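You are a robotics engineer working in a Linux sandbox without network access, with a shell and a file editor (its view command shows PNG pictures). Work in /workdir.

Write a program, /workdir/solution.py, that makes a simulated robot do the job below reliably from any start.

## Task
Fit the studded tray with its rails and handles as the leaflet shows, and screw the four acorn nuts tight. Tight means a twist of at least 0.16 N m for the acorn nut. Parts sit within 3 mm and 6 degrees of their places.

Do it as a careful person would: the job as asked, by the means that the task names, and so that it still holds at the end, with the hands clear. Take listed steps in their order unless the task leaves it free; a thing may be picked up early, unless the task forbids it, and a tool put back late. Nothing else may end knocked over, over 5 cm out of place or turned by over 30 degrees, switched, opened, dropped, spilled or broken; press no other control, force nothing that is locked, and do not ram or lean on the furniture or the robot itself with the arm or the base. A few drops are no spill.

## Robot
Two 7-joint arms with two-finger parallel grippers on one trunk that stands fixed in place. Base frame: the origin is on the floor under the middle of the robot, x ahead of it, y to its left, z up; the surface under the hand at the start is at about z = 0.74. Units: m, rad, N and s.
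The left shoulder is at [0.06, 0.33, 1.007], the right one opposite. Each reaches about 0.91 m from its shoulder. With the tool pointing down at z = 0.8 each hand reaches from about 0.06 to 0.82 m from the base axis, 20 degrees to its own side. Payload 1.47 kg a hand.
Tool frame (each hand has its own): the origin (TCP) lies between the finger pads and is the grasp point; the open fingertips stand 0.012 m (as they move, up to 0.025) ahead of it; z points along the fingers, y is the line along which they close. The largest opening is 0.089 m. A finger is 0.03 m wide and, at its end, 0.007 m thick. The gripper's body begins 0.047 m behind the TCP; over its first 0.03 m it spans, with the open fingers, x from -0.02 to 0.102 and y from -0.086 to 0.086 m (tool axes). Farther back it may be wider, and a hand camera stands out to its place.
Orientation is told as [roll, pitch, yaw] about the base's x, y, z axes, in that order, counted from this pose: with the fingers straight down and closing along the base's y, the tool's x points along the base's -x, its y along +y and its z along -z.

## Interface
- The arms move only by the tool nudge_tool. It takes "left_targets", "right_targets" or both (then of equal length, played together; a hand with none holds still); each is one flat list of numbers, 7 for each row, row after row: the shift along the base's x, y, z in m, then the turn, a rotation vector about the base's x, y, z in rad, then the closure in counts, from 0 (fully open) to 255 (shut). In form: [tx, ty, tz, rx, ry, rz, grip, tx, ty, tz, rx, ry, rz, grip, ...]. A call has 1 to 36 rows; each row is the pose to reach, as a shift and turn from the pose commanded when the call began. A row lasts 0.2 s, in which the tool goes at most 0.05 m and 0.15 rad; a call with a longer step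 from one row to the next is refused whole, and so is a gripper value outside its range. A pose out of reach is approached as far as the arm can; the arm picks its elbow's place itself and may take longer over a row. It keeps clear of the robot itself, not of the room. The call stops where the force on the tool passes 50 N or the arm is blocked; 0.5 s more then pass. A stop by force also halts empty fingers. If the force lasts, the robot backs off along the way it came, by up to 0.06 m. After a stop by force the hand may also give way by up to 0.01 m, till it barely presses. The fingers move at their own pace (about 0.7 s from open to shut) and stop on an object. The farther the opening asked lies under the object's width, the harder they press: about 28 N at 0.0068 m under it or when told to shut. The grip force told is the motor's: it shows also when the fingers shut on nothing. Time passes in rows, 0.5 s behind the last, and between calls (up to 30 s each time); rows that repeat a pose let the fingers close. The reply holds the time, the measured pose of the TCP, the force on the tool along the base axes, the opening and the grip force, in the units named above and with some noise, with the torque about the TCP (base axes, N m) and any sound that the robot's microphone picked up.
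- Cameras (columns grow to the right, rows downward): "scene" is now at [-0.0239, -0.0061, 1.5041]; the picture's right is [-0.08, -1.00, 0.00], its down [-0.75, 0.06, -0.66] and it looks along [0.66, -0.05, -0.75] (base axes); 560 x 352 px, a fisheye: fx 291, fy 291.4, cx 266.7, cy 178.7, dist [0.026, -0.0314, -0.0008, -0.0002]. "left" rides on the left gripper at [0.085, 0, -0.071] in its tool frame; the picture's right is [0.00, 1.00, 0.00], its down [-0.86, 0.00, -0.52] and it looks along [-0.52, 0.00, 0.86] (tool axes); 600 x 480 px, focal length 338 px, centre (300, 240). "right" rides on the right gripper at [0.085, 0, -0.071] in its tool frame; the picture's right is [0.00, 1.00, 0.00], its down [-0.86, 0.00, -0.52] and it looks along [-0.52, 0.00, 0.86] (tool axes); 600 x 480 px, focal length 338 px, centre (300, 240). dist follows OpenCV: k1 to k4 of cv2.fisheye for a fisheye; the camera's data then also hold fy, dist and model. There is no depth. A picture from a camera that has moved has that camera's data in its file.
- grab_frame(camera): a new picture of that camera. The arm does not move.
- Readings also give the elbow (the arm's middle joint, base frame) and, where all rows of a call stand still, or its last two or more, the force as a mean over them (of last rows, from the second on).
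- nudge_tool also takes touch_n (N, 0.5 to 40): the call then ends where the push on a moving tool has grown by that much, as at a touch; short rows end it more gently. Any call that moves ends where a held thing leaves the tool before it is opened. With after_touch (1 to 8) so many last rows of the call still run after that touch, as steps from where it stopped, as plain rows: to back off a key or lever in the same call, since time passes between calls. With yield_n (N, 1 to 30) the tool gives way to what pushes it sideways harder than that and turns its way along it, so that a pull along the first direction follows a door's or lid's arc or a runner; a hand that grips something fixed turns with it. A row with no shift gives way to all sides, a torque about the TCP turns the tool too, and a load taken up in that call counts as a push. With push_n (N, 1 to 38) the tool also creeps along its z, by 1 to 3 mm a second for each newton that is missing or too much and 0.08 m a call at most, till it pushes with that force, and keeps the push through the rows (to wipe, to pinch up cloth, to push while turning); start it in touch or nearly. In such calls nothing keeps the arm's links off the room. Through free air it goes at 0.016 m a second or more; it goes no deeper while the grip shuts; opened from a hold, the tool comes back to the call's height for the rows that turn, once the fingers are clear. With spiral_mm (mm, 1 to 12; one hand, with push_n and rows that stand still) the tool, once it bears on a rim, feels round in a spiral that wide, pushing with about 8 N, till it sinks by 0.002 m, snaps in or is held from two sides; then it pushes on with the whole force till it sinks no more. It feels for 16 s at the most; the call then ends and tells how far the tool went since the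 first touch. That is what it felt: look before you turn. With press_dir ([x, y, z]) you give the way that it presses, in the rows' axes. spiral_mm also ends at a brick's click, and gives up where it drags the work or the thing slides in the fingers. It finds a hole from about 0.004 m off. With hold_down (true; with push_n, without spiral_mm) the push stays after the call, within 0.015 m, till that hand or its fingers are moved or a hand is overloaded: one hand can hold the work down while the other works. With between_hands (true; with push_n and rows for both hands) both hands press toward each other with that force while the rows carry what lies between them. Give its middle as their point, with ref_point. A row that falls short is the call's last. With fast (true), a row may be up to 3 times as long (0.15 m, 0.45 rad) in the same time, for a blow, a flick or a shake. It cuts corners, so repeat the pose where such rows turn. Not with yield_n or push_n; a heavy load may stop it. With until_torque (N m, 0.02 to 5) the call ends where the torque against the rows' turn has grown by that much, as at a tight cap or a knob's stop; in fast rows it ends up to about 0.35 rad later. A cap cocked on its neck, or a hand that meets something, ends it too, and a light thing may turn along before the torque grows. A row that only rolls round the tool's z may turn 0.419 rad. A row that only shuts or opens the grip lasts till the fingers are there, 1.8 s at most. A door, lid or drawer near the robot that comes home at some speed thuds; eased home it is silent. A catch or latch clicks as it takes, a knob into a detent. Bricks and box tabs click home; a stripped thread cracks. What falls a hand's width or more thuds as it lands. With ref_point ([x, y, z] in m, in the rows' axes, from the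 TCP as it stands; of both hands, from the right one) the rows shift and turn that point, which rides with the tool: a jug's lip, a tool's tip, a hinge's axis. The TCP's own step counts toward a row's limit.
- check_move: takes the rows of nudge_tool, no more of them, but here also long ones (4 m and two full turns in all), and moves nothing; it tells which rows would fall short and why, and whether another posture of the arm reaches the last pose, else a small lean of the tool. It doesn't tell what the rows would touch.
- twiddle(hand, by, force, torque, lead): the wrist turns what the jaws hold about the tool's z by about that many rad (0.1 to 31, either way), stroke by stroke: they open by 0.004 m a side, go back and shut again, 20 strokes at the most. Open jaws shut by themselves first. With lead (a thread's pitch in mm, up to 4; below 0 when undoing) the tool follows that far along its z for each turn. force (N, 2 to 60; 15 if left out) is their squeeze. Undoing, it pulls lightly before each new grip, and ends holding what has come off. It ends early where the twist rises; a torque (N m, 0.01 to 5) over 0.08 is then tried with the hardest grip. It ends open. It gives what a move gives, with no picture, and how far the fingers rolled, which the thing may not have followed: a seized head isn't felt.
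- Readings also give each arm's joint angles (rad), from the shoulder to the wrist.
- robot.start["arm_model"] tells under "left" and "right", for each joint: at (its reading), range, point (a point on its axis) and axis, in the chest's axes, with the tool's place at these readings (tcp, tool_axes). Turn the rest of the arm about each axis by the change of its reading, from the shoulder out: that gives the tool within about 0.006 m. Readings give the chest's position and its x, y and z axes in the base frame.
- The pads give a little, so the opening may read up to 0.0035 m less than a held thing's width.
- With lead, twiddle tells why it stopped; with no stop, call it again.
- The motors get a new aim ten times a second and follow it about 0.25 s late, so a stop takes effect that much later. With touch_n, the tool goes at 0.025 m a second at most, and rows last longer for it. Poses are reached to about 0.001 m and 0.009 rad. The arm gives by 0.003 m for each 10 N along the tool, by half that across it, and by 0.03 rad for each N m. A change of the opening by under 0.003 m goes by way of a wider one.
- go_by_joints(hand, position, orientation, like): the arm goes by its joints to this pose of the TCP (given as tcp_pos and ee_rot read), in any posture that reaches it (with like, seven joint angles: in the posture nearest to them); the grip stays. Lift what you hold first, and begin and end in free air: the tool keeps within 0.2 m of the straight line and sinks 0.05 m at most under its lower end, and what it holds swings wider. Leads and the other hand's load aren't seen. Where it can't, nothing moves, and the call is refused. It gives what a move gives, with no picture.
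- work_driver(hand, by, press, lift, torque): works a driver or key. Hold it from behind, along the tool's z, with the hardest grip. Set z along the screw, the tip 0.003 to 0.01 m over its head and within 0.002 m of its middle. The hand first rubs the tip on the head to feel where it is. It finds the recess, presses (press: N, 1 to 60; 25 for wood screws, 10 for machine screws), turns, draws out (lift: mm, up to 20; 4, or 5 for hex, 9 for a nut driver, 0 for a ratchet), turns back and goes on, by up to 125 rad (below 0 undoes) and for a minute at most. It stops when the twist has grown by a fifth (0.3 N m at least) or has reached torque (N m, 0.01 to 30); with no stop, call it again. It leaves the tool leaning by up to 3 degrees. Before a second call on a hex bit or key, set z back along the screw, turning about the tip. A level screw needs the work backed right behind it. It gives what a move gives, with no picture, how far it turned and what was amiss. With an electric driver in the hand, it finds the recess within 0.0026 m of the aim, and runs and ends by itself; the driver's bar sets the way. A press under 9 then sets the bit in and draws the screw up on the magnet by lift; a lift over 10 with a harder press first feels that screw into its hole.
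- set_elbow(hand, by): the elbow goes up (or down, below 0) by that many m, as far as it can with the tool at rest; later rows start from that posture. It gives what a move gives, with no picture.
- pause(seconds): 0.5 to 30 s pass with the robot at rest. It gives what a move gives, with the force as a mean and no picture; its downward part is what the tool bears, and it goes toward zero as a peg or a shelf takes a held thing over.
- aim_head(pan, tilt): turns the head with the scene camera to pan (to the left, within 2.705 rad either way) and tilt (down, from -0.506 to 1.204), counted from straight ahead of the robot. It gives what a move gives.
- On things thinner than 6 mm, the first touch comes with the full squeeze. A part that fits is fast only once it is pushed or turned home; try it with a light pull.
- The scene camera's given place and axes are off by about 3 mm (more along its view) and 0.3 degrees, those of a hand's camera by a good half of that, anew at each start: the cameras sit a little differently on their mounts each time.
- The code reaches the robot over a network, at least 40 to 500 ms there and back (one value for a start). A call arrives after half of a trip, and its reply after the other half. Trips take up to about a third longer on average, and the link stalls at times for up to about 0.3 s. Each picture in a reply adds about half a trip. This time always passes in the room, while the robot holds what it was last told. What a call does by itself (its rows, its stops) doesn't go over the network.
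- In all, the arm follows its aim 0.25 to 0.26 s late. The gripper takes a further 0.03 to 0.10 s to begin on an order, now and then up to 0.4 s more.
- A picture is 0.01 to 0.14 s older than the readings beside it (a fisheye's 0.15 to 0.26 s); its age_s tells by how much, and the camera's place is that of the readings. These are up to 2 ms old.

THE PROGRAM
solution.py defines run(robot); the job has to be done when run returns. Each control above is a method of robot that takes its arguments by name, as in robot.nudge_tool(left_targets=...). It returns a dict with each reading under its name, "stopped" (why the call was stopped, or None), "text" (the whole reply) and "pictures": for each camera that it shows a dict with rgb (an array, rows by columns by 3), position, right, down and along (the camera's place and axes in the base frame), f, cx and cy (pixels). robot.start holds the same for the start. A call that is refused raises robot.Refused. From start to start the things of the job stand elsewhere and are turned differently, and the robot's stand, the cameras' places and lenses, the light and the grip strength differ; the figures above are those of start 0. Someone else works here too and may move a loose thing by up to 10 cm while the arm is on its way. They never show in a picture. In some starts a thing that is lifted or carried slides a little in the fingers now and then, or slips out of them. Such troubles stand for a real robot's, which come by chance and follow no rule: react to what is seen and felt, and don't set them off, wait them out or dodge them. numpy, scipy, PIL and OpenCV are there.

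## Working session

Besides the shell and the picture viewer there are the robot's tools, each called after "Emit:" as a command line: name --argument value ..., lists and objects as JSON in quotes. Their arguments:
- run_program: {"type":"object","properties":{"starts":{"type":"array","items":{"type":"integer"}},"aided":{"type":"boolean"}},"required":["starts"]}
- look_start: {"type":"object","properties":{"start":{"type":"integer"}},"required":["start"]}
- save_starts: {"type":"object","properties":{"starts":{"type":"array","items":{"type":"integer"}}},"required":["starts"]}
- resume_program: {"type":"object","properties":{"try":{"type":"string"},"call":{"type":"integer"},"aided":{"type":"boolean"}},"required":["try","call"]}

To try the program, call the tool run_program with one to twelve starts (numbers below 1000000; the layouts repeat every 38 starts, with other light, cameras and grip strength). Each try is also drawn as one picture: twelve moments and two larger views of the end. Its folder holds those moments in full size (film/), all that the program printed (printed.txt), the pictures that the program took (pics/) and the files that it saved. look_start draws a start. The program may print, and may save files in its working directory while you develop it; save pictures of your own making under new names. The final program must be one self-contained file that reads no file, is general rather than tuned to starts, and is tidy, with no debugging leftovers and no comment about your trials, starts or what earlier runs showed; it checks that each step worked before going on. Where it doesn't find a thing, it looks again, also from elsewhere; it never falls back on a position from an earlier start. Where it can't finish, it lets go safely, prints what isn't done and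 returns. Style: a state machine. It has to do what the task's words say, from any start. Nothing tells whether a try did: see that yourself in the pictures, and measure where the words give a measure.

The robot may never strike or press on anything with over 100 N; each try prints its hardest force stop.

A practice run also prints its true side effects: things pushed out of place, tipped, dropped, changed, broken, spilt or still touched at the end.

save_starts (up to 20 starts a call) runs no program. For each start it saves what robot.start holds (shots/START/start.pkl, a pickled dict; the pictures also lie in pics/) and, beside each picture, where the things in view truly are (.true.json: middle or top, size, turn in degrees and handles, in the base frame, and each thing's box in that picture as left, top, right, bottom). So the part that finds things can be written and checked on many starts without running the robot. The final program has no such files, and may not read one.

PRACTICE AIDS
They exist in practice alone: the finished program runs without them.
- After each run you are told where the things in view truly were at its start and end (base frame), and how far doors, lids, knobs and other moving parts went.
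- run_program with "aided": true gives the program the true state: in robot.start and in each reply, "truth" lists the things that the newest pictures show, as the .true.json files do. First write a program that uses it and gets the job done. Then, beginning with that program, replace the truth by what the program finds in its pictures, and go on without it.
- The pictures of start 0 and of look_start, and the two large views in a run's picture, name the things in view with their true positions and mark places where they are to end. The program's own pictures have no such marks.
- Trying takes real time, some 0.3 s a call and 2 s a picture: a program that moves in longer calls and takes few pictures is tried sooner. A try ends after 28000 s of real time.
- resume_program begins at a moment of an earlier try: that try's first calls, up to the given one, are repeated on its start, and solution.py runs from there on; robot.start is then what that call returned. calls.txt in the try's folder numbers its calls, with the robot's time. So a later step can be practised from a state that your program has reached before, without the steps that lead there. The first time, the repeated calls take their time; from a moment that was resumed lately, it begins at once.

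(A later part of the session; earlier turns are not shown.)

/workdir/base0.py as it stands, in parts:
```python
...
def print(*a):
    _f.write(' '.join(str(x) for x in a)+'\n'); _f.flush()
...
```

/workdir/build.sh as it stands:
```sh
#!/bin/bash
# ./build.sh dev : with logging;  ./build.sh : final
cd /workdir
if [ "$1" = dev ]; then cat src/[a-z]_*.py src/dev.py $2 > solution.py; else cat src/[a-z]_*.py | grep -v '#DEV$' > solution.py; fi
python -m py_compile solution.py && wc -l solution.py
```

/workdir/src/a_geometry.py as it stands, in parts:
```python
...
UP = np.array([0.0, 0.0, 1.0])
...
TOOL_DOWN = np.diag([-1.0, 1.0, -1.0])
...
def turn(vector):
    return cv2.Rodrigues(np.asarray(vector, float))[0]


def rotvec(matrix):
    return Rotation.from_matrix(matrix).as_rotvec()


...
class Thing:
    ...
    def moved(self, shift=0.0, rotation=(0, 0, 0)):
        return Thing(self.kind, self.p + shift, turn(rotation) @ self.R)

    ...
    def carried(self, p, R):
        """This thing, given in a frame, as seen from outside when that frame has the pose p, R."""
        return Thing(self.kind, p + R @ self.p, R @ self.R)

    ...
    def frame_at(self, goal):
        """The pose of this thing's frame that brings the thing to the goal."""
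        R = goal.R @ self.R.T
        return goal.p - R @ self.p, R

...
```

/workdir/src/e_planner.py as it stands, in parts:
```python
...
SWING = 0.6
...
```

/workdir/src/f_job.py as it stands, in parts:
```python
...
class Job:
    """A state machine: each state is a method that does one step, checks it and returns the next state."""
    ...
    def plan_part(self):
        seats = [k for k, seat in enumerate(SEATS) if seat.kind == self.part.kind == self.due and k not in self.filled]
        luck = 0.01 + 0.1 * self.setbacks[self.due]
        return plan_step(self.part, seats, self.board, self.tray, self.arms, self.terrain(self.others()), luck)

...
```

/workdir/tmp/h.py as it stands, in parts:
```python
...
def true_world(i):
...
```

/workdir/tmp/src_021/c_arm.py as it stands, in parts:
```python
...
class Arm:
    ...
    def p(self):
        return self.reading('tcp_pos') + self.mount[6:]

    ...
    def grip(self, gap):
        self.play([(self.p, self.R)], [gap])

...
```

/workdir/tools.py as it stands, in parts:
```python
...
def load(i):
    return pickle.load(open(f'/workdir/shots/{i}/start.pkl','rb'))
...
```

```bash
cd /workdir; cat src/b_vision.py
```

```text
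# ---------------------------------------------------------------- pictures

def fill(image, outlines, value):
    for points in outlines:
        cv2.fillConvexPoly(image, cv2.convexHull(np.round(np.clip(points, -3e4, 3e4) * 16).astype(np.int32)), value, shift=4)
    return image


def ramp(image, low, high):
    return np.float32(np.clip((image - low) / (high - low), 0, 1))


def disc(size):
    return cv2.getStructuringElement(cv2.MORPH_ELLIPSE, (size, size))


def most(mask, otherwise):
    return mask if np.count_nonzero(mask) > 3000 else otherwise


class View:
    """A picture as layers of evidence from -1 to 1, with a mask of what the gripper leaves in sight."""

    def __init__(self, picture, arm=None):
        self.picture, self.arm = picture, arm
        self.f, self.centre = picture['f'], np.array([picture['cx'], picture['cy']], float)
        rgb = picture['rgb']
        if picture.get('dist') is not None:
            lens = np.array([[self.f, 0, picture['cx']], [0, picture['fy'], picture['cy']], [0, 0, 1]])
            plain = np.array([[self.f, 0, picture['cx']], [0, self.f, picture['cy']], [0, 0, 1]])
            rgb = cv2.fisheye.undistortImage(rgb, lens, np.array(picture['dist'], float), Knew=plain)
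        self.grey = rgb.mean(axis=2, dtype=np.float32)
        red, green, blue = cv2.split(np.log(cv2.GaussianBlur(np.float32(rgb), (0, 0), 0.6) + 6))
        felt = ramp(green - red, 0, 0.1) * ramp(green - blue, 0.1, 0.18) * ramp(green, 3.3, 3.7)
        lit = most(felt > 0.9, self.grey >= np.median(self.grey))
        cast = np.clip(np.median((green - blue)[lit]) - 0.27, -0.06, 0.06)
        around = np.maximum(np.log(cv2.medianBlur(rgb[..., 1].copy(), 61) + 6.0), np.median(green[lit]))
        spare = np.clip(np.log(255) - around, 0.25, 0.72)
        gleam = cv2.morphologyEx(ramp((green - around) / spare, 0.35, 1), cv2.MORPH_OPEN, np.ones((3, 3)))
        yellow, brass = (cv2.morphologyEx(2 * ramp(green - blue - cast + more, 0.46, 0.78) - 1, cv2.MORPH_CLOSE, disc(3))
                         for more in (0, 1.2 * gleam))
        brown = most((red - green > 0.1) & (green - blue - cast > 0.28) & (green > np.median(green[lit]) - 0.4), lit)
        wood = ramp(green - np.median(green[brown]), -0.65, -0.45)
        for hue in (red - green, green - blue):
            wood = wood * ramp(np.abs(hue - np.median(hue[brown])), 0.14, 0.08)
        other = 1 - 2 * np.minimum(felt + wood, 1)
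        self.layers = {'felt': felt - wood, 'other': other, 'yellow': yellow, 'brass': brass, 'grey': self.grey}
        self.seen = np.ones_like(self.grey)
        self.place(arm.mount if arm else np.zeros(9))
        if arm:
            self.hide([piece @ arm.R.T + arm.p for piece in gripper(arm.width)[:4]], 6)

    def place(self, mount):
        """Corrects the camera's given pose by a shift and a turn in its own axes, and by the arm's own offset."""
        given = np.array([self.picture[axis] for axis in ('right', 'down', 'along')], float)
        self.position = self.picture['position'] + mount[:3] @ given + mount[6:]
        self.axes = turn(mount[3:6]) @ given

    def project(self, points):
        local = (points - self.position) @ self.axes.T
        return self.centre + self.f * local[..., :2] / np.maximum(local[..., 2:], 0.01)

    def land(self, pixels, z):
        rays = np.concatenate([(pixels - self.centre) / self.f, np.ones_like(pixels[..., :1])], -1) @ self.axes
        return self.position + rays * (z - self.position[2]) / rays[..., 2:]

    def hide(self, pieces, margin):
        mask = fill(np.zeros(self.seen.shape, np.uint8), [self.project(piece) for piece in pieces], 1)
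        self.seen = self.seen * (1 - cv2.dilate(mask, np.ones((2 * margin + 1,) * 2, np.uint8)))

    def without(self, things):
        view = copy.copy(self)
        view.hide([piece for thing in things for piece in thing.outline()], 2)
        return view

    def without_leaflet(self, face, foot):
        """This view with the leaflet's printed face hidden and no gleam taken for brass at its foot; both are maps."""
        view, places = copy.copy(self), self.land(np.dstack(np.indices(self.seen.shape)[::-1]), TABLE)
        view.layers = dict(self.layers, brass=np.where(SPACE.lookup(foot, places), self.layers['yellow'], self.layers['brass']))
        view.seen = self.seen * (1 - SPACE.lookup(face, places))
        return view


class Grid:
    """A map of the table around a place, with rows along y and columns along x."""

    def __init__(self, middle, half, cell):
        self.middle, self.half, self.cell = np.array(middle[:2]), np.array(half), cell
        self.corner = self.middle - self.half
        self.size = tuple(round(2 * h / cell) for h in half)

    def cells(self, points):
        return (points[..., :2] - self.corner) / self.cell

    def point(self, row, column):
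        return np.append(self.corner + self.cell * np.array([column, row]), 0.0)

    def points(self):
        rows, columns = np.indices(self.size[::-1])
        return np.dstack([self.corner + self.cell * np.dstack([columns, rows]), 0 * rows])

    def lookup(self, values, points):
        cells = np.clip(np.int32(self.cells(points) + 0.5), 0, np.subtract(self.size, 1))
        return values[cells[..., 1], cells[..., 0]]

    def evidence(self, views, layer, z, doubt=0.6):
        total = weight = 0
        for view in views:
            pixels = np.float32([[150, 100], [450, 100], [450, 300], [150, 300]])
            warp = cv2.getPerspectiveTransform(pixels, np.float32(self.cells(view.land(pixels, z))))
            total = total + cv2.warpPerspective(view.layers[layer] * view.seen, warp, self.size)
            weight = weight + cv2.warpPerspective(view.seen, warp, self.size)
        return total / (weight + doubt)


SPACE = Grid((0.6, 0.0), (0.5, 0.8), MM)


# ---------------------------------------------------------------- finding things

COLOURS = {'board': 'felt', 'tray': 'other', 'barrel': 'other', 'tumbler': 'other'}


class Match:
    """Compares a thing's outline with the evidence near a place, in the nearest views that show it."""

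    def __init__(self, views, thing, slack, count=6):
        self.patches = []
        points = np.vstack(thing.outline())
        for view in sorted(views, key=lambda view: np.linalg.norm(thing.p - view.position)):
            pixel = np.linalg.norm(thing.p - view.position) / view.f
            pixels = view.project(points)
            low = np.int32(np.maximum(pixels.min(0) - slack / pixel, 0))
            high = np.int32(np.minimum(pixels.max(0) + slack / pixel, view.seen.shape[::-1]))
            area = np.s_[low[1]:high[1], low[0]:high[0]]
            if len(self.patches) < count and min(high - low) > slack / pixel and view.seen[area].mean() > 0.15:
                zoom = int(np.clip(400 / np.sqrt(np.prod(high - low)), 1, 3))
                colour, seen = view.layers[COLOURS.get(thing.kind, 'brass')], view.seen[area]
                layers = cv2.resize(cv2.merge([colour[area] * seen, seen]), None, fx=zoom, fy=zoom)
                self.patches.append((view, low, zoom, layers, (pixel / zoom / MM) ** 2))
        self.ray = unit(sum((unit(view.position - thing.p) for view, *_ in self.patches), 0.01 * UP))

    def rate(self, thing):
        """Sets the thing's score (the evidence under it, in square mm), its cover (the mean) and how much of it the best view shows."""
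        sums, outline, thing.in_sight = np.zeros(2), thing.outline(), 0.0
        points, cuts = np.vstack(outline), np.cumsum([len(piece) for piece in outline[:-1]], dtype=int)
        for view, low, zoom, layers, scale in self.patches:
            mask = fill(np.zeros(layers.shape[:2], np.uint8), np.split((view.project(points) - low + 0.5) * zoom - 0.5, cuts), 1)
            means = np.array(cv2.mean(layers, mask)[:2])
            sums += means * cv2.countNonZero(mask) * scale
            thing.in_sight = max(thing.in_sight, means[1])
        thing.score, thing.cover = sums[0], sums[0] / (sums[1] + 100)
        return thing

    def fit(self, thing, shifts, turns, steps):
        """Climbs by shifts along, and turns about, the given directions, in shrinking steps of so many mm."""
        best = self.rate(thing)
        points = np.vstack(thing.outline()) - thing.p
        moves = [(np.array(way), 0 * UP) for way in shifts]
        moves += [(0 * UP, axis / (0.7 * np.linalg.norm(np.cross(points, axis), axis=1).max())) for axis in turns]
        for step in steps:
            for _ in range(12):
                before = best
                for shift, rotation in moves:
                    for d in (step * MM, -step * MM):
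                        trial = self.rate(best.moved(d * shift, d * rotation))
                        if trial.score > best.score:
                            best = trial
                            break
                if best is before:
                    break
        return best


SMALL = ('baluster', 'nut')
RESTS = {'baluster': (0, 90), 'nut': (0, 52, 90, 134), 'rail': (0, 90), 'handle': (0, 92), 'tray': (0,), 'board': (0,)}


def rests(kind, step, tilts=None):
    """The ways a thing can stand or lie, about step rad apart in yaw."""
    for tilt in np.radians(tilts or RESTS[kind]):
        one_way = kind in SMALL and not tilt
        span = 2 * np.pi if tilt and kind in ('nut', 'handle') else np.pi
        for yaw in [0.0] if one_way else np.arange(0, span - 1e-6, span / round(span / step)):
            yield turn(UP * yaw) @ turn([0, tilt, 0] if kind in SMALL else [tilt, 0, 0])


def sweep(views, grid, free, shapes, count):
    """Slides the shapes' outlines over the map and returns them at the places that show the most brass."""
    slices, best, which = {}, np.full(grid.size[::-1], -1, np.float32), np.zeros(grid.size[::-1], int)
    for index, shape in enumerate(shapes):
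        points = []
        for piece in shape.outline():
            ends = piece[:len(piece) // 2].mean(0), piece[len(piece) // 2:].mean(0)
            points += list(np.linspace(*ends, 3 + 2 * int(apart(*ends) / 0.04))[1::2])
        score = 0
        for point in points:
            level = round(point[2] / 0.004)
            if level not in slices:
                slices[level] = cv2.dilate(grid.evidence(views, 'brass', level * 0.004), np.ones((3, 3)))
            shift = np.float32([[1, 0, -round(point[0] / grid.cell)], [0, 1, -round(point[1] / grid.cell)]])
            score = score + cv2.warpAffine(slices[level], shift, grid.size, flags=cv2.INTER_NEAREST, borderValue=-1)
        score = cv2.blur(score / len(points), (3, 3))
        which[score > best] = index
        best = np.maximum(best, score)
    found, best = [], np.where(free, best, -1)
    while len(found) < count and best.max() > 0:
        row, column = np.unravel_index(best.argmax(), best.shape)
        found.append(shapes[which[row, column]].moved(grid.point(row, column)))
        cv2.circle(best, (int(column), int(row)), int(0.018 / grid.cell), -1.0, -1)
    return found


def find_slab(views, grid, kind, z):
    """Finds the board or the tray as the rectangle that holds the most of its colour."""
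    evidence, best = grid.evidence(views, COLOURS[kind], z, 0.3), None
    for R in rests(kind, 0.06):
        slab = Thing(kind, z * UP, R)
        half = int(np.abs(slab.outline()[0][:, :2]).max() / grid.cell) + 1
        kernel = fill(np.zeros((2 * half + 1,) * 2, np.float32), [slab.outline()[0][:, :2] / grid.cell + half], 1)
        scores = cv2.filter2D(evidence, -1, kernel / kernel.sum(), borderType=cv2.BORDER_CONSTANT)
        slab = slab.moved(grid.point(*np.unravel_index(scores.argmax(), scores.shape)))
        slab.score = scores.max()
        best = slab if best is None or slab.score > best.score else best
    return Match(views, best, 0.03, len(views)).fit(best, LEVEL, [UP], (4, 2, 1))


def surroundings(board):
    """A coarse map of the table, with the areas behind the board and beside it."""
    grid = Grid(SPACE.middle, SPACE.half, 4 * MM)
    x, y, _ = np.moveaxis(board.local(grid.points()), -1, 0)
    return grid, (x > 0.19) & (abs(y) < 0.32), (x > -0.15) & (abs(y) > 0.31)


def find_tumblers(views, board):
    """The round things of a tumbler's size beside the board."""
    grid, _, beside = surroundings(board)
    radius = np.hypot(*np.mgrid[-11:12, -11:12]) * grid.cell
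    inside, around = np.float32(radius < 0.023), np.float32(abs(radius - 0.037) < 0.006)
    kernel = inside / inside.sum() - around / around.sum()
    scores, tumblers = cv2.filter2D(grid.evidence(views, 'other', 0.785), -1, kernel) * beside, []
    while scores.max() > 0.75:
        row, column = np.unravel_index(scores.argmax(), scores.shape)
        guess = Thing('tumbler', grid.point(row, column) + TABLE * UP)
        body = Match(views, guess, 0.015).fit(guess, LEVEL, [], (3, 1.5))
        if body.cover > 0.6:
            rim = Thing('rim', body.p)
            tumblers.append(Thing('tumbler', Match(views, rim, 0.01).fit(rim, LEVEL, [], (2, 1)).p))
        cv2.circle(scores, (int(column), int(row)), 11, 0.0, -1)
    return tumblers


def find_fixtures(views, board):
    """A map of heights for the large things around the board: low ones beside it, and ones behind it that lean back."""
    grid, behind, beside = surroundings(board)
    low, wide = (np.uint8(area & (cv2.blur(grid.evidence(views, 'other', z), (3, 3)) > 0.2))
                 for area, z in ((beside, 0.785), (behind, 0.745)))
    low = cv2.morphologyEx(low, cv2.MORPH_OPEN, disc(7))
    wide &= cv2.dilate(cv2.erode(wide, disc(19)), disc(27))
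    depth = np.maximum(np.cumsum(cv2.dilate(wide, np.ones((5, 1))), axis=1) - 0.5, 0) * grid.cell
    heights = np.maximum(np.minimum(TABLE + 3 * depth, 1.05), np.where(cv2.dilate(low, disc(3)), 0.802, TABLE))
    return cv2.resize(np.float32(heights), SPACE.size, interpolation=cv2.INTER_NEAREST)


RINGS = [(0, (62.7, 65.2), 20), (0, (24.1, 27.1), 8), (0, (12.0,), 6), (92.3, (21.6,), 8), (-92.3, (21.6,), 8)]


def centre_on_rings(view, tray, reach):
    grid = Grid(tray.p, np.full(2, 0.07 + reach), 0.5 * MM)
    floor = grid.evidence([view], 'grey', TRAY_FLOOR, 0.01)
    lines = np.minimum(cv2.morphologyEx(floor, cv2.MORPH_TOPHAT, np.ones((7, 7))), 60)
    radius = np.hypot(*np.mgrid[-138:139, -138:139]) / 2
    kernel = sum(np.exp(-((radius - r) / 0.9) ** 2) / np.sqrt(r) for x, radii, _ in RINGS if not x for r in radii)
    scores = cv2.filter2D(lines, -1, kernel - cv2.GaussianBlur(kernel, (0, 0), 4))[140:-140, 140:-140]
    place = grid.point(*np.add(np.unravel_index(scores.argmax(), scores.shape), 140))
    return Thing('tray', place + TRAY_FLOOR * UP, tray.R)


def ring_marks(view, tray, reach):
    """Pixels on the rings engraved in the tray's floor, each with its ring's place and radius."""
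    marks = []
    for x, radii, sectors in RINGS:
        span = 1.25 + (reach if x else 1.5)
        offsets = np.arange(-span, span + 0.1, 0.25)
        for middle in circle(sectors):
            rays = np.array([heading(middle + a) for a in np.linspace(-2, 2, 11) / sectors])
            points = (x * heading(0) + np.add.outer(offsets, radii)[..., None, None] * rays) * MM @ tray.R.T + tray.p
            pixels = np.float32(view.project(points)).reshape(len(offsets), -1, 2)
            if cv2.remap(view.seen, pixels, None, cv2.INTER_NEAREST).min() < 1:
                continue
            profile = cv2.remap(view.grey, pixels, None, cv2.INTER_CUBIC).mean(axis=1)
            ridge = profile[5:-5] - (profile[:-10] + profile[10:]) / 2
            k = ridge.argmax()
            if 0 < k < len(ridge) - 1 and ridge[k] > 12:
                before, peak, after = ridge[k - 1:k + 2]
                offset = offsets[k + 5] + 0.125 * (before - after) / (before - 2 * peak + after)
                point = (x * heading(0) + (radii[0] + offset) * heading(middle)) * MM @ tray.R.T + tray.p
                marks.append([*view.project(point), x, radii[0]])
    return np.reshape(marks, (-1, 4))


def fit_rings(sightings, tray, arms=()):
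    """Fits the tray's pose, and the camera mounts of the given arms, to pairs of a view and its ring marks.

    The tray's score counts the marks that agree, its cover those of them on the rosettes, which give its yaw.
    """
    spread = np.repeat([2 * MM, 0.002, 1 * MM], 3)

    def posed(values):
        for arm, mount in zip(arms, values[3:].reshape(-1, 9)):
            arm.mount = mount * spread
        for view, _ in sightings:
            view.place(view.arm.mount)
        return tray.moved(np.append(values[:2], 0) * MM, UP * values[2] * 0.01)

    def misses(values):
        pose, errors = posed(values), [0.01 * values[:3], 0.25 * values[3:]]
        for view, marks in sightings:
            local = pose.local(view.land(marks[:, :2], TRAY_FLOOR)) / MM
            errors.append(np.hypot(local[:, 0] - marks[:, 2], local[:, 1]) - marks[:, 3])
        return np.concatenate(errors)

    values = np.concatenate([np.zeros(3)] + [arm.mount / spread for arm in arms])
    for scale in (1.0, 0.3):
        values = least_squares(misses, values, loss='cauchy', f_scale=scale).x
    agree = np.abs(misses(values)[len(values):]) < 0.4
    result = posed(values)
    result.score, result.cover = agree.sum(), np.count_nonzero(np.vstack([marks for _, marks in sightings])[agree, 2])
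    return result


def sight_tray(view, tray, reach=0.012):
    """The tray as this one view shows it, with the ring marks."""
    tray = centre_on_rings(view, tray, reach)
    for span in (4.0, 1.5):
        marks = ring_marks(view, tray, span)
        tray = fit_rings([(view, marks)], tray)
    return tray, marks


def levels_under(thing, board, tray):
    """The heights of the surfaces that a thing may rest on."""
    x, y, _ = board.local(thing.p)
    off_board = max(abs(x) - 0.18, abs(y) - 0.3)
    if np.all(np.abs(tray.local(thing.p)[:2]) < [0.135, 0.087]):
        return [TRAY_FLOOR]
    if thing.kind == 'rail' and 0.1 < x < 0.18 and abs(y) < 0.04:
        return [RACK]
    return [FELT] * bool(off_board < 0.005) + [TABLE] * bool(off_board > -0.005)


def identify(views, near, levels, steps):
    """Which small part lies at the place of a guess, and how."""
    match = Match(views, Thing('nut', near.p), 0.02)
    guesses = []
    for level in levels:
        middle = match.fit(Thing('nut', near.p).resting(level - 0.002), LEVEL, [], (4, 2)).p
        for kind in SMALL:
            for tilt in RESTS[kind]:
                ways = [match.rate(Thing(kind, middle, R).resting(level)) for R in rests(kind, 0.5, [tilt])]
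                ways.sort(key=lambda way: -way.score)
                guesses += [match.fit(way, LEVEL, [], steps[:2]) for way in ways[:2 * len(steps) ** 2]]
    guesses.sort(key=lambda guess: -guess.score)
    fits = [match.fit(guess, LEVEL, [UP] * (guess.tilt > 0.1), steps) for guess in guesses[:6]]
    return max(fits, key=lambda fit: fit.score * (1.01 if fit.tilt < 0.1 else 1))


def refine(views, thing, levels, steps):
    """Fits a long part as resting level, or askew if that fits clearly better."""
    match = Match(views, thing, 0.015, 8)
    along = unit(thing.R[:, 0] * [1, 1, 0])
    across = np.cross(UP, along)
    freedoms = [across, match.ray, along], [UP, across] + [along] * (thing.kind == 'handle')
    rough = match.fit(thing, *freedoms, steps)
    ways = [turn(UP * azimuth(rough.R[:, 0])) @ turn(np.radians([tilt, 0, 0])) for tilt in either_way(RESTS[thing.kind])]
    fits = [match.fit(Thing(thing.kind, rough.p, R).resting(z), [across, along], [UP], steps) for R in ways for z in levels]
    level = max(fits, key=lambda fit: fit.score * (1.12 if fit.tilt < 0.1 else 1))
    askew = max(rough, match.fit(level, *freedoms, steps), key=lambda fit: fit.score)
    return askew if askew.score > level.score * (1.06 if thing.kind == 'rail' else 1.09) else level


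def recognise(views, guess, levels, steps):
    return (identify if guess.kind in SMALL else refine)(views, guess, levels, steps)


def plausible(thing, views):
    if thing.in_sight < 0.62 or thing.cover < (0.42 if thing.kind == 'rail' else 0.2):
        return False
    barrel = Thing('barrel', thing.p, thing.R)
    return thing.kind != 'handle' or Match(views, barrel, 0.01).rate(barrel).cover > 0.1


def find_parts(views, board, tray, clutter, known):
    """The loose parts in the views: the long ones first, then the small ones among what these leave unexplained."""
    grid = Grid(board.p + [0.02, 0, 0], (0.28, 0.52), 2 * MM)
    free = (SPACE.lookup(clutter, grid.points()) < FELT) & (board.local(grid.points())[..., 0] > -0.24)
    face, foot = (cv2.dilate(np.uint8(clutter > 0.83), np.ones((81, reach))) for reach in (45, 91))
    found, views = [], [view.without(known + [Thing('lip', tray.p, tray.R)]).without_leaflet(face, foot) for view in views]
    for kind, step, levels, count in (('rail', 0.04, (TABLE, FELT, RACK), 4), ('handle', 0.09, (TABLE, FELT, TRAY_FLOOR), 6),
                                      ('baluster', 1.6, (TABLE, FELT, TRAY_FLOOR), 20)):
        shapes = [Thing(kind, 0 * UP, R).resting(z) for R in rests(kind, step, [0] * (kind == 'rail')) for z in levels]
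        guesses = [Match(views, guess, 0.01).fit(guess, LEVEL, [UP], (2, 1)) for guess in sweep(views, grid, free, shapes, count)]
        for guess in sorted(guesses, key=lambda guess: -guess.cover):
            missing = kind in SMALL or sum(thing.kind == kind for thing in known + found) < 2
            if missing and Match(views, guess, 0.01).rate(guess).cover > -0.2 and guess.in_sight > 0.4:
                thing = recognise(views, guess, levels_under(guess, board, tray), (1.5,) if kind == 'baluster' else (3, 1.5, 0.7))
                if plausible(thing, views):
                    found.append(thing)
                    views = [view.without([thing]) for view in views]
    return found
```

```bash
cd /workdir; cat src/d_terrain.py; cat tmp/t8.py; cat tmp/w5.py
```

```text
# ---------------------------------------------------------------- keeping clear

def skin(pieces, spacing):
    """Points all over the surfaces of convex pieces."""
    points = []
    for piece in pieces:
        for corners in piece[ConvexHull(piece, qhull_options='QJ').simplices]:
            n = int(2 * np.linalg.norm(corners - np.roll(corners, 1, 0), axis=1).max() / spacing) + 1
            points.append(np.array([(i, j, n - i - j) for i in range(n + 1) for j in range(n + 1 - i)]) @ corners / n)
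    points = np.vstack(points)
    kept = np.unique(np.round(points / spacing), axis=0, return_index=True)[1]
    return np.vstack([points[kept], *pieces])


@functools.lru_cache
def gripper_skin(gap_mm):
    """Points on the corners of the fingers, all over them, and on the body."""
    pieces = gripper(gap_mm * MM)
    return np.vstack(pieces[:4]), skin(pieces[:4], 6 * MM), skin(pieces[4:], 18 * MM)


def hidden(heights, target, directions):
    """Whether a map of heights hides the target from the given directions."""
    sight = target + np.multiply.outer(np.linspace(0.025, 0.1, 30), directions)
    return np.any(sight[..., 2] < SPACE.lookup(heights, sight), axis=0)


class Terrain:
    """The height of whatever stands on the table, as maps in which it is widened by three margins."""

    def __init__(self, clutter, things):
        heights = np.zeros(SPACE.size[::-1], np.float32)
        for piece in sorted((piece for thing in things for piece in thing.solid()), key=lambda piece: piece[:, 2].max()):
            fill(heights, [SPACE.cells(piece)], piece[:, 2].max())
        self.tight = np.maximum(cv2.dilate(heights, disc(3)), clutter)
        self.roomy, self.wide = (cv2.dilate(np.maximum(heights, clutter), disc(size)) for size in (11, 21))

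    def clearance(self, points, p, R, heights, floor=0.0):
        """How far each of the points that ride with the poses stays above a map, and above a floor."""
        placed = np.float32(points) @ np.float32(np.swapaxes(R, -1, -2)) + np.float32(p[..., None, :])
        return placed[..., 2] - np.maximum(SPACE.lookup(heights, placed), floor)

    def crowding(self, p, R, gap):
        """How tight a spot the open hand is in: 0 with room all round, infinite where it would touch."""
        corners, fingers, body = gripper_skin(round(gap / MM))
        crowding = np.full(len(p), np.inf)
        clear = np.arange(len(p))
        for points, heights, margin in ((corners, self.tight, MM), (body, self.wide, 2 * MM), (fingers, self.tight, MM)):
            clear = clear[self.clearance(points, p[clear], R[clear], heights).min(axis=-1) > margin]
        crowding[clear] = 2 * np.cbrt(np.mean(self.clearance(fingers, p[clear], R[clear], self.roomy) < MM, axis=-1))
        crowding[clear] += np.clip(0.3 - 20 * self.clearance(body, p[clear], R[clear], self.wide).min(axis=-1), 0, 1)
        return crowding

    def headroom(self, p, R, gap, load=()):
        """How far a travelling hand with its load stays above all things, seen or not."""
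        corners, fingers, body = gripper_skin(round(gap / MM))
        return self.clearance(np.vstack([corners, fingers[::4], body, *load]), p, R, self.wide, 0.805).min(axis=-1)

    def travel(self, arm, p, R, load=()):
        """Takes the hand up, across by the lowest easy way, leaning or upright, and down to the pose."""
        if np.linalg.norm(p - arm.p) + np.linalg.norm(R - arm.R) < 0.03:
            return
        headroom = self.headroom(arm.p, arm.R, arm.gap, load)
        if headroom < 0:
            arm.go((arm.p + (0.015 - headroom) * UP, arm.R))
        arm.raise_elbow()
        direct = arm.route((p, R), step=0.01, swing=0.03)
        middle, slant = direct[len(direct) // 2]
        upright = arm.route((middle, turn(lean(slant[:, 2], -UP)) @ slant), (p, R), step=0.01, swing=0.03)
        ways = []
        for route, pull in itertools.product((direct, upright), (0, 0.05, 0.1, 0.2, -0.08)):
            places, axes = map(np.array, zip((arm.p, arm.R), *route))
            if len(places) > 12:
                places += pull * np.sin(np.linspace(0, np.pi, len(places)))[:, None] * unit((arm.shoulder - places) * [1, 1, 0])
            level = np.max(places[:, 2] - self.headroom(places, axes, arm.gap, load)) + 0.015
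            places[:, 2] = np.maximum(places[:, 2], level)
            ease = np.minimum(arm.ease(places, axes), 0.4)
            ways.append((ease.min() + ease.mean() - 3 * level - abs(pull) - 0.003 * len(places), list(zip(places, axes))))
        way = max(ways, key=lambda rated: rated[0])[1]
        rise = [way[0]] * 2 * bool(way[0][0][2] > arm.p[2] + 0.002)
        descent = [way[-1], (p, R)] * bool(way[-1][0][2] > p[2] + 0.002)
        arm.go(*rise, *way[:0:-4][::-1], *descent)

    def viewpoint(self, arm, target, distance, dislike):
        """An easy, near pose whose camera has the target in sight, or None.

        dislike rates the direction from the target to the camera, and the hand's twist, in rows of travel.
        """
        leans = [(0.0, 0.0)] + list(itertools.product((0.22, 0.44, 0.66, 0.85), circle(12)))
        tilts = np.array([turn(slant * heading(bearing + np.pi / 2)) for slant, bearing in leans])
        R = (tilts[:, None] @ np.array([tool_axes(side, 0.43) for side in circle(16)])).reshape(-1, 3, 3)
        back = np.repeat(tilts[..., 2], 16, axis=0)
        p = target + distance * back - R @ [0.085, 0, -0.071]
        ease, twist = arm.ease(p, R), arm.posture(p, R)[3]
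        swing = np.hypot(twist - arm.posture(arm.p, arm.R)[3], angle_between(R[..., 2], arm.R[:, 2]))
        rows = np.maximum(np.linalg.norm(p - arm.p, axis=1) / 0.04, swing / 0.13)
        cost = rows + dislike(back, twist) + 30 * hidden(self.roomy, target, back) + 30 * np.maximum(0.6 - ease, 0)
        cost[(ease < 0.1) | (self.headroom(p, R, arm.gap) < 0.02)] = np.inf
        return (p[cost.argmin()], R[cost.argmin()]) if cost.min() < np.inf else None
exec(open('/workdir/tmp/h.py').read())
L=FakeLink(); arms=[Arm(L,'left'),Arm(L,'right')]
def real_world(st):
    import os
    f=f'/workdir/tmp/world{st}.pkl'
    if not os.path.exists(f):
        D,S,b,tr=quick(st); H=find_clutter(S,b); P=find_parts(S,b,tr,H,[])
        pickle.dump(([(t.kind,t.p,t.R) for t in [b,tr]+P],np.float16(H-TABLE)),open(f,'wb'))
    T,H=pk(f); T=[Thing(*t) for t in T]; return T[0],T[1],T[2:],np.float32(H)+np.float32(TABLE)
for i in eval(sys.argv[1]):
    b,tr,parts,H=(real_world if len(sys.argv)>2 else true_world)(i); done=[]; out=[]; t0=time.time()
    for kind in ('baluster','rail','handle','nut'):
        todo=sorted([p for p in parts if p.kind==kind],key=lambda p:(-round(p.tilt),p.p[0] if kind=='rail' else 0))
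        for part in todo:
            parts.remove(part); s='%s%d'%(kind[0],np.degrees(part.tilt))
            for step in range(5):
                ter=Terrain(H,[b,tr]+parts+[SEATS[k].carried(tr.p,tr.R) for k in done])
                seats=[k for k,x in enumerate(SEATS) if x.kind==kind and k not in done]
                pl=plan_step(part,seats,b,tr,arms,ter,0.01)
                if pl is None: s+=' FAIL'; done.append(seats[0]); break
                roll=pl.grip.lean[1]
                s+=':%s'%pl.arm.name[0]+('p%.2f'%pl.grip.lean[0] if abs(pl.grip.lean[0])>0.01 else '')+('r%.1f'%roll if abs(roll)>0.01 else '')+('!' if pl.gap<pl.grip.width+0.007 else '')+('T' if abs(pl.grip.width-HOLDS[kind].width*MM)>1e-4 else '')
                if pl.goal.seat is not None:
                    done.append(pl.goal.seat); s+='^'*int(pl.goal.merit<0); break
                t=pl.goal.thing; s+='>%d'%round(np.degrees(t.tilt))
                if t.tilt>0.5:
                    a=t.R[:,2]; part=t if kind not in SMALL else Thing(kind,t.p,turn(UP*azimuth(a))@turn([0,t.tilt,0]))
                else: part=Thing(kind,t.p,np.eye(3) if kind in SMALL else turn(UP*azimuth(t.R[:,0]))).resting(FELT)
            else: s+=' LOOP'; done.append(seats[0])
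            if len(s)>4 and not(kind=='baluster' and part.tilt<0.1 and '>' not in s and '!' not in s): out.append(s)
    print(i,'%.0fs'%(time.time()-t0),'  '.join(out),flush=True)
exec(open('/workdir/tmp/w1.py').read().split("if __name__")[0])
def show(pl): return 'NONE' if not pl else '%s m%.1f gap%.0f lean %s held %s -> t%.0f seat %s'%(pl.arm.name,pl.merit,pl.gap/MM,np.round(pl.grip.lean,2),np.round(pl.grip.held.p/MM,1),np.degrees(pl.goal.thing.tilt),pl.goal.seat)+' tool tilt %.0f'%np.degrees(angle_between(pl.grip.held.frame_at(pl.source)[1][:,2],-UP))
for run,pat in eval(sys.argv[1]):
    V,b,tr,known,truth=survey(run,'001'); H=find_clutter(V,b); done=0
    for f in sorted(glob.glob(f'/workdir/runs/{run}/*_inspect.pkl')):
        D=pk(f)
        if not D: continue
        g=Thing(*D[0]['part'])
        if g.kind=='nut' and g.tilt>1 and SPACE.lookup(cv2.dilate(H,disc(41)),g.p)>0.75 and done<pat:
            s,b,tr,loose,_,arms=state_at(run,D[0]['read']['clock']); done+=1
            oth=[l for l in loose if apart(l.p,g.p)>0.02 and l.kind in('nut',)]+[SEATS[k].carried(tr.p,tr.R) for k in s['filled']]
            for ERODE[0] in (5,3,1):
                t0=time.time(); print(run,f[-15:-12],'t%.0f'%np.degrees(g.tilt),g.p,'erode',ERODE[0],show(plan_step(g,[8],b,tr,arms,Terrain(H,[b,tr]+oth),0.01)),'%.0fs'%(time.time()-t0),flush=True)
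if len(sys.argv)>2:
    V,b,tr,known,truth=survey('021_start58','038'); H=find_clutter(V,b); F=find_parts(V,b,tr,H,known); r=[f for f in F if f.kind=='rail'][0]; arms=state_at('021_start58',1e9)[-1]
    print(r.p,np.degrees(r.tilt),r.R[:,0],r.cover); print(show(plan_step(r,[5],b,tr,arms,Terrain(H,[b,tr]+[f for f in F if f is not r]+known),0.01)))
```

```bash
cd /workdir; export OMP_NUM_THREADS=1; ./build.sh dev; cat tmp/h.py | head -60; (timeout 500 python tmp/t8.py "[1,6]" > tmp/o1.txt 2>&1 &) ; timeout 500 python tmp/t8.py "[12,36]"; sleep 5; cat tmp/o1.txt; timeout 200 python tmp/w5.py "[]" r
```

```text
1564 solution.py
import sys,time; sys.path.insert(0,'/workdir')
from tools import *
import glob
src=''.join(open(f).read() for f in sorted(glob.glob('/workdir/src/[a-z]_*.py')))
exec(compile(src,'all','exec'))
np.set_printoptions(precision=4,suppress=True,linewidth=160)
KIND={'brass baluster':'baluster','acorn nut':'nut','side rail':'rail','arched handle':'handle','studded tray':'tray','green work board':'board','tumbler':'tumbler'}
class FakeArm:
    def __init__(s,name): s.name=name; s.mount=np.zeros(9)
    def at(s,read):
        s.p=np.array(read[s.name+'_tcp_pos']); s.R=Rotation.from_euler('xyz',read[s.name+'_ee_rot']).as_matrix()@TOOL_DOWN; s.width=read[s.name+'_gripper_width']; return s
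def views_of(path):
    D=dataset(path); A={n:FakeArm(n) for n in('left','right')}
    for d in D: d['view']=View(d['pic'],A[d['hand']].at(d['read']) if d['hand']!='scene' else None)
    return D,A
def overlay(view,things,sc=1,ev=False):
    im=view.picture['rgb'].copy()
    if ev: im=np.dstack([np.uint8(127+127*view.layers[ev if isinstance(ev,str) else 'brass']*view.seen)]*3)
    im=cv2.resize(im,None,fx=sc,fy=sc,interpolation=cv2.INTER_CUBIC)
    for t in things:
        m=fill(np.zeros(im.shape[:2],np.uint8),[(view.project(p)+0.5)*sc-0.5 for p in t.outline()],1)
        cs,_=cv2.findContours(m,cv2.RETR_LIST,cv2.CHAIN_APPROX_NONE)
        cv2.drawContours(im,cs,-1,{'nut':(255,0,0),'baluster':(0,255,255)}.get(t.kind,(255,0,255)),1)
    return im
def zoomed(view,things,P,half=45,sc=4,ev=False):
    im=overlay(view,things,sc,ev); u,v=np.int32(view.project(np.array(P))*sc); h=half*sc
    im=cv2.copyMakeBorder(im,2*h,2*h,2*h,2*h,0)
    return im[max(v+h,0):v+3*h,max(u+h,0):u+3*h][::-1,::-1]

def setup(path):
    D,A=views_of(path)
    b=find_slab([D[0]['view']],Grid(np.array([0.6,0]),np.array([0.45,0.7]),5*MM),'board',FELT)
    S=[d['view'] for d in D if d['tag']=='survey']; C=[d['view'] for d in D if d['tag']=='tray']
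    tr=find_slab(S,Grid(b.p,np.array([0.24,0.4]),4*MM),'tray',TRAY_FLOOR)
    si=[(v,sight_tray(v,tr)[1]) for v in C]; tr=fit_rings(si,tr,list(A.values()))
    for d in D[1:]: d['view'].place(d['view'].arm.mount)
    b=Match(S,b,0.02,12).fit(b,LEVEL,[UP],(4,2,1,0.5))
    return D,A,S,b,tr
def centre(t): return t.p+t.R[:,2]*0.021 if t.kind=='handle' else t.p
def report(F,T):
    T=[t for t in T if KIND.get(t['name']) in('baluster','nut','rail','handle')]; used=set()
    for f in F:
        k=min(range(len(T)),key=lambda k:apart(T[k]['centre'],centre(f))); t=T[k]; e=(centre(f)-t['centre'])*1000
        if np.hypot(*e[:2])<12:
            used.add(k); bad=KIND[t['name']]!=f.kind or abs(np.degrees(f.tilt)-t['tilt'])>6
            if bad or f.cover<0.4 or np.abs(e).max()>3: print('   %-9s cover %.2f score %5.0f err %5.1f %5.1f %5.1f tilt %3.0f/%3.0f %s'%(f.kind,f.cover,f.score,*e,np.degrees(f.tilt),t['tilt'],'WRONG '+t['name'] if bad else ''))
        else: print('   %-9s cover %.2f score %5.0f EXTRA'%(f.kind,f.cover,f.score),f.p)
    for k,t in enumerate(T):
        if k not in used: print('   MISSED',t['name'],t['centre'],t['tilt'])
SURV=[('014',n) for n in (8,10,17,22,23,14,6,12)]+[('015',36),('015',30)]
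SETS=[('011',1),('011',8),('011',22),('011',31),('013',39),('013',60),('013',36),('013',17)]
def quick(st):
    r,m,b,tr=pk('/workdir/tmp/cache.pkl')[st]; D=dataset(f'/workdir/runs/{r}_start{st}/data.pkl'); A={n:FakeArm(n) for n in m}
    for n in m: A[n].mount=m[n]
    for d in D[1:]: d['view']=View(d['pic'],A[d['hand']].at(d['read']))
    return D,[d['view'] for d in D if d['tag']=='survey'],Thing('board',*b),Thing('tray',*tr)
def topdown(m): return np.ascontiguousarray(np.swapaxes(m,0,1)[::-1,::-1])
class FakeLink:
    def __init__(s): s.state=load(0)
def true_thing(t):
12 14s r0:lp-0.20  n134:rp2.55>134:lp2.25>90:lp-1.05>12:l^  n0:r^  n0:r^  n0:r^
36 8s r0:rp0.40  r0:rr0.5>22:l  n90:lp-0.45>0:l^  n135:rp-2.25>90:lp1.20>0:r^  n0:l^  n0:l^
1 19s b90:lp1.20^  r0:lp0.40  h0:lp0.20r0.5  n134:rp-2.85r0.4T>134:lp1.65>22:l^  n134:rp1.80>90:rp-0.90>12:l^  n0:r^  n0:l^
[0.782  0.0347 0.7616] 90.0158685694476 [-0.2991  0.9541 -0.0166] 0.5887424771400741
left m-0.5 gap12 lean [-0.4  -1.57] held [-23.6   0.   33.2] -> t50 seat None tool tilt 24
```

```bash
cd /workdir; export OMP_NUM_THREADS=1; cat > tmp/y1.py <<'EOF'
exec(open('/workdir/tmp/h.py').read())
def note(*a): print(*a)
def trace(*a): pass
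def log_nut(j,l): print('  twists',np.round(l,2))
class Rob:
    class Refused(Exception): pass
    def __init__(s): s.start=dict(load(0)); s.s=dict(s.start); s.n=0; s.rows=0
    def nudge_tool(s,**k):
        h='left' if 'left_targets' in k else 'right'; rows=np.reshape(k[h+'_targets'],(-1,7)); f=3 if k.get('fast') else 1
        prev=np.zeros(7)
        for r in rows:
            assert np.linalg.norm(r[:3]-prev[:3])<=0.05*f, 'shift'
            a=np.linalg.norm(rotvec(turn(r[3:6])@turn(prev[3:6]).T)); assert a<=0.15*f, ('turn',a,k)
            prev=r
        s.s=dict(s.s); s.s[h+'_tcp_pos']=np.add(s.s[h+'_tcp_pos'],r[:3])
        R=turn(r[3:6])@Rotation.from_euler('xyz',s.s[h+'_ee_rot']).as_matrix(); s.s[h+'_ee_rot']=Rotation.from_matrix(R).as_euler('xyz')
        s.s[h+'_gripper_width']=max(0.089*(1-r[6]/255),0.024); s.n+=1; s.rows+=len(rows)
        s.s[h+'_wrist_torque']=[0,0,0.2*(s.n>20)]; s.s['stopped']=None
        return s.s
r=Rob(); j=Job(r); b,tr,parts,H=true_world(0); j.board,j.tray,j.clutter=b,tr,H; j.filled=set(range(8))
j.part=[p for p in parts if p.kind=='nut' and p.tilt<0.1][0]; j.plan=j.plan_part(); j.use=lambda a:None
if j.plan.arm is not j.arm: j.arms.reverse()
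arm=j.arm; p,R=j.plan.grip.held.frame_at(j.plan.goal.thing.moved(0,SWING*UP))
r.s[arm.name+'_tcp_pos']=p; r.s[arm.name+'_ee_rot']=Rotation.from_matrix(R@TOOL_DOWN).as_euler('xyz'); j.link.state=r.s; arm.gap=0.014
j.held=j.plan.grip.held; j.work_down=lambda *a:None; j.let_go=lambda:None
st=j.start_nut
while st.__name__!='choose':
    st=st(); print(st.__name__,r.n,r.rows,j.plan.grip.held.carried(arm.p,arm.R).p-j.plan.goal.thing.p,rotvec(arm.R@j.plan.grip.held.frame_at(j.plan.goal.thing)[1].T))
EOF
python tmp/y1.py
```

```text
screw 2 10 [0.    0.    0.011] [ 0.   0.  -0.6]
  snug after 10 0.2
tighten 22 160 [0. 0. 0.] [ 0.   0.  -0.6]
  twists [0.2 0.2 0.2 0.2 0.2 0.2 0.2 0.2 0.2 0.2]
  twists [0.2 0.2 0.2 0.2 0.2 0.2 0.2 0.2 0.2 0.2]
choose 64 282 [0. 0. 0.] [ 0.   0.  -0.6]
```

```bash
cd /workdir; ./build.sh dev; rm -rf tmp/src_023; cp -r src tmp/src_023
```

```text
1564 solution.py
```

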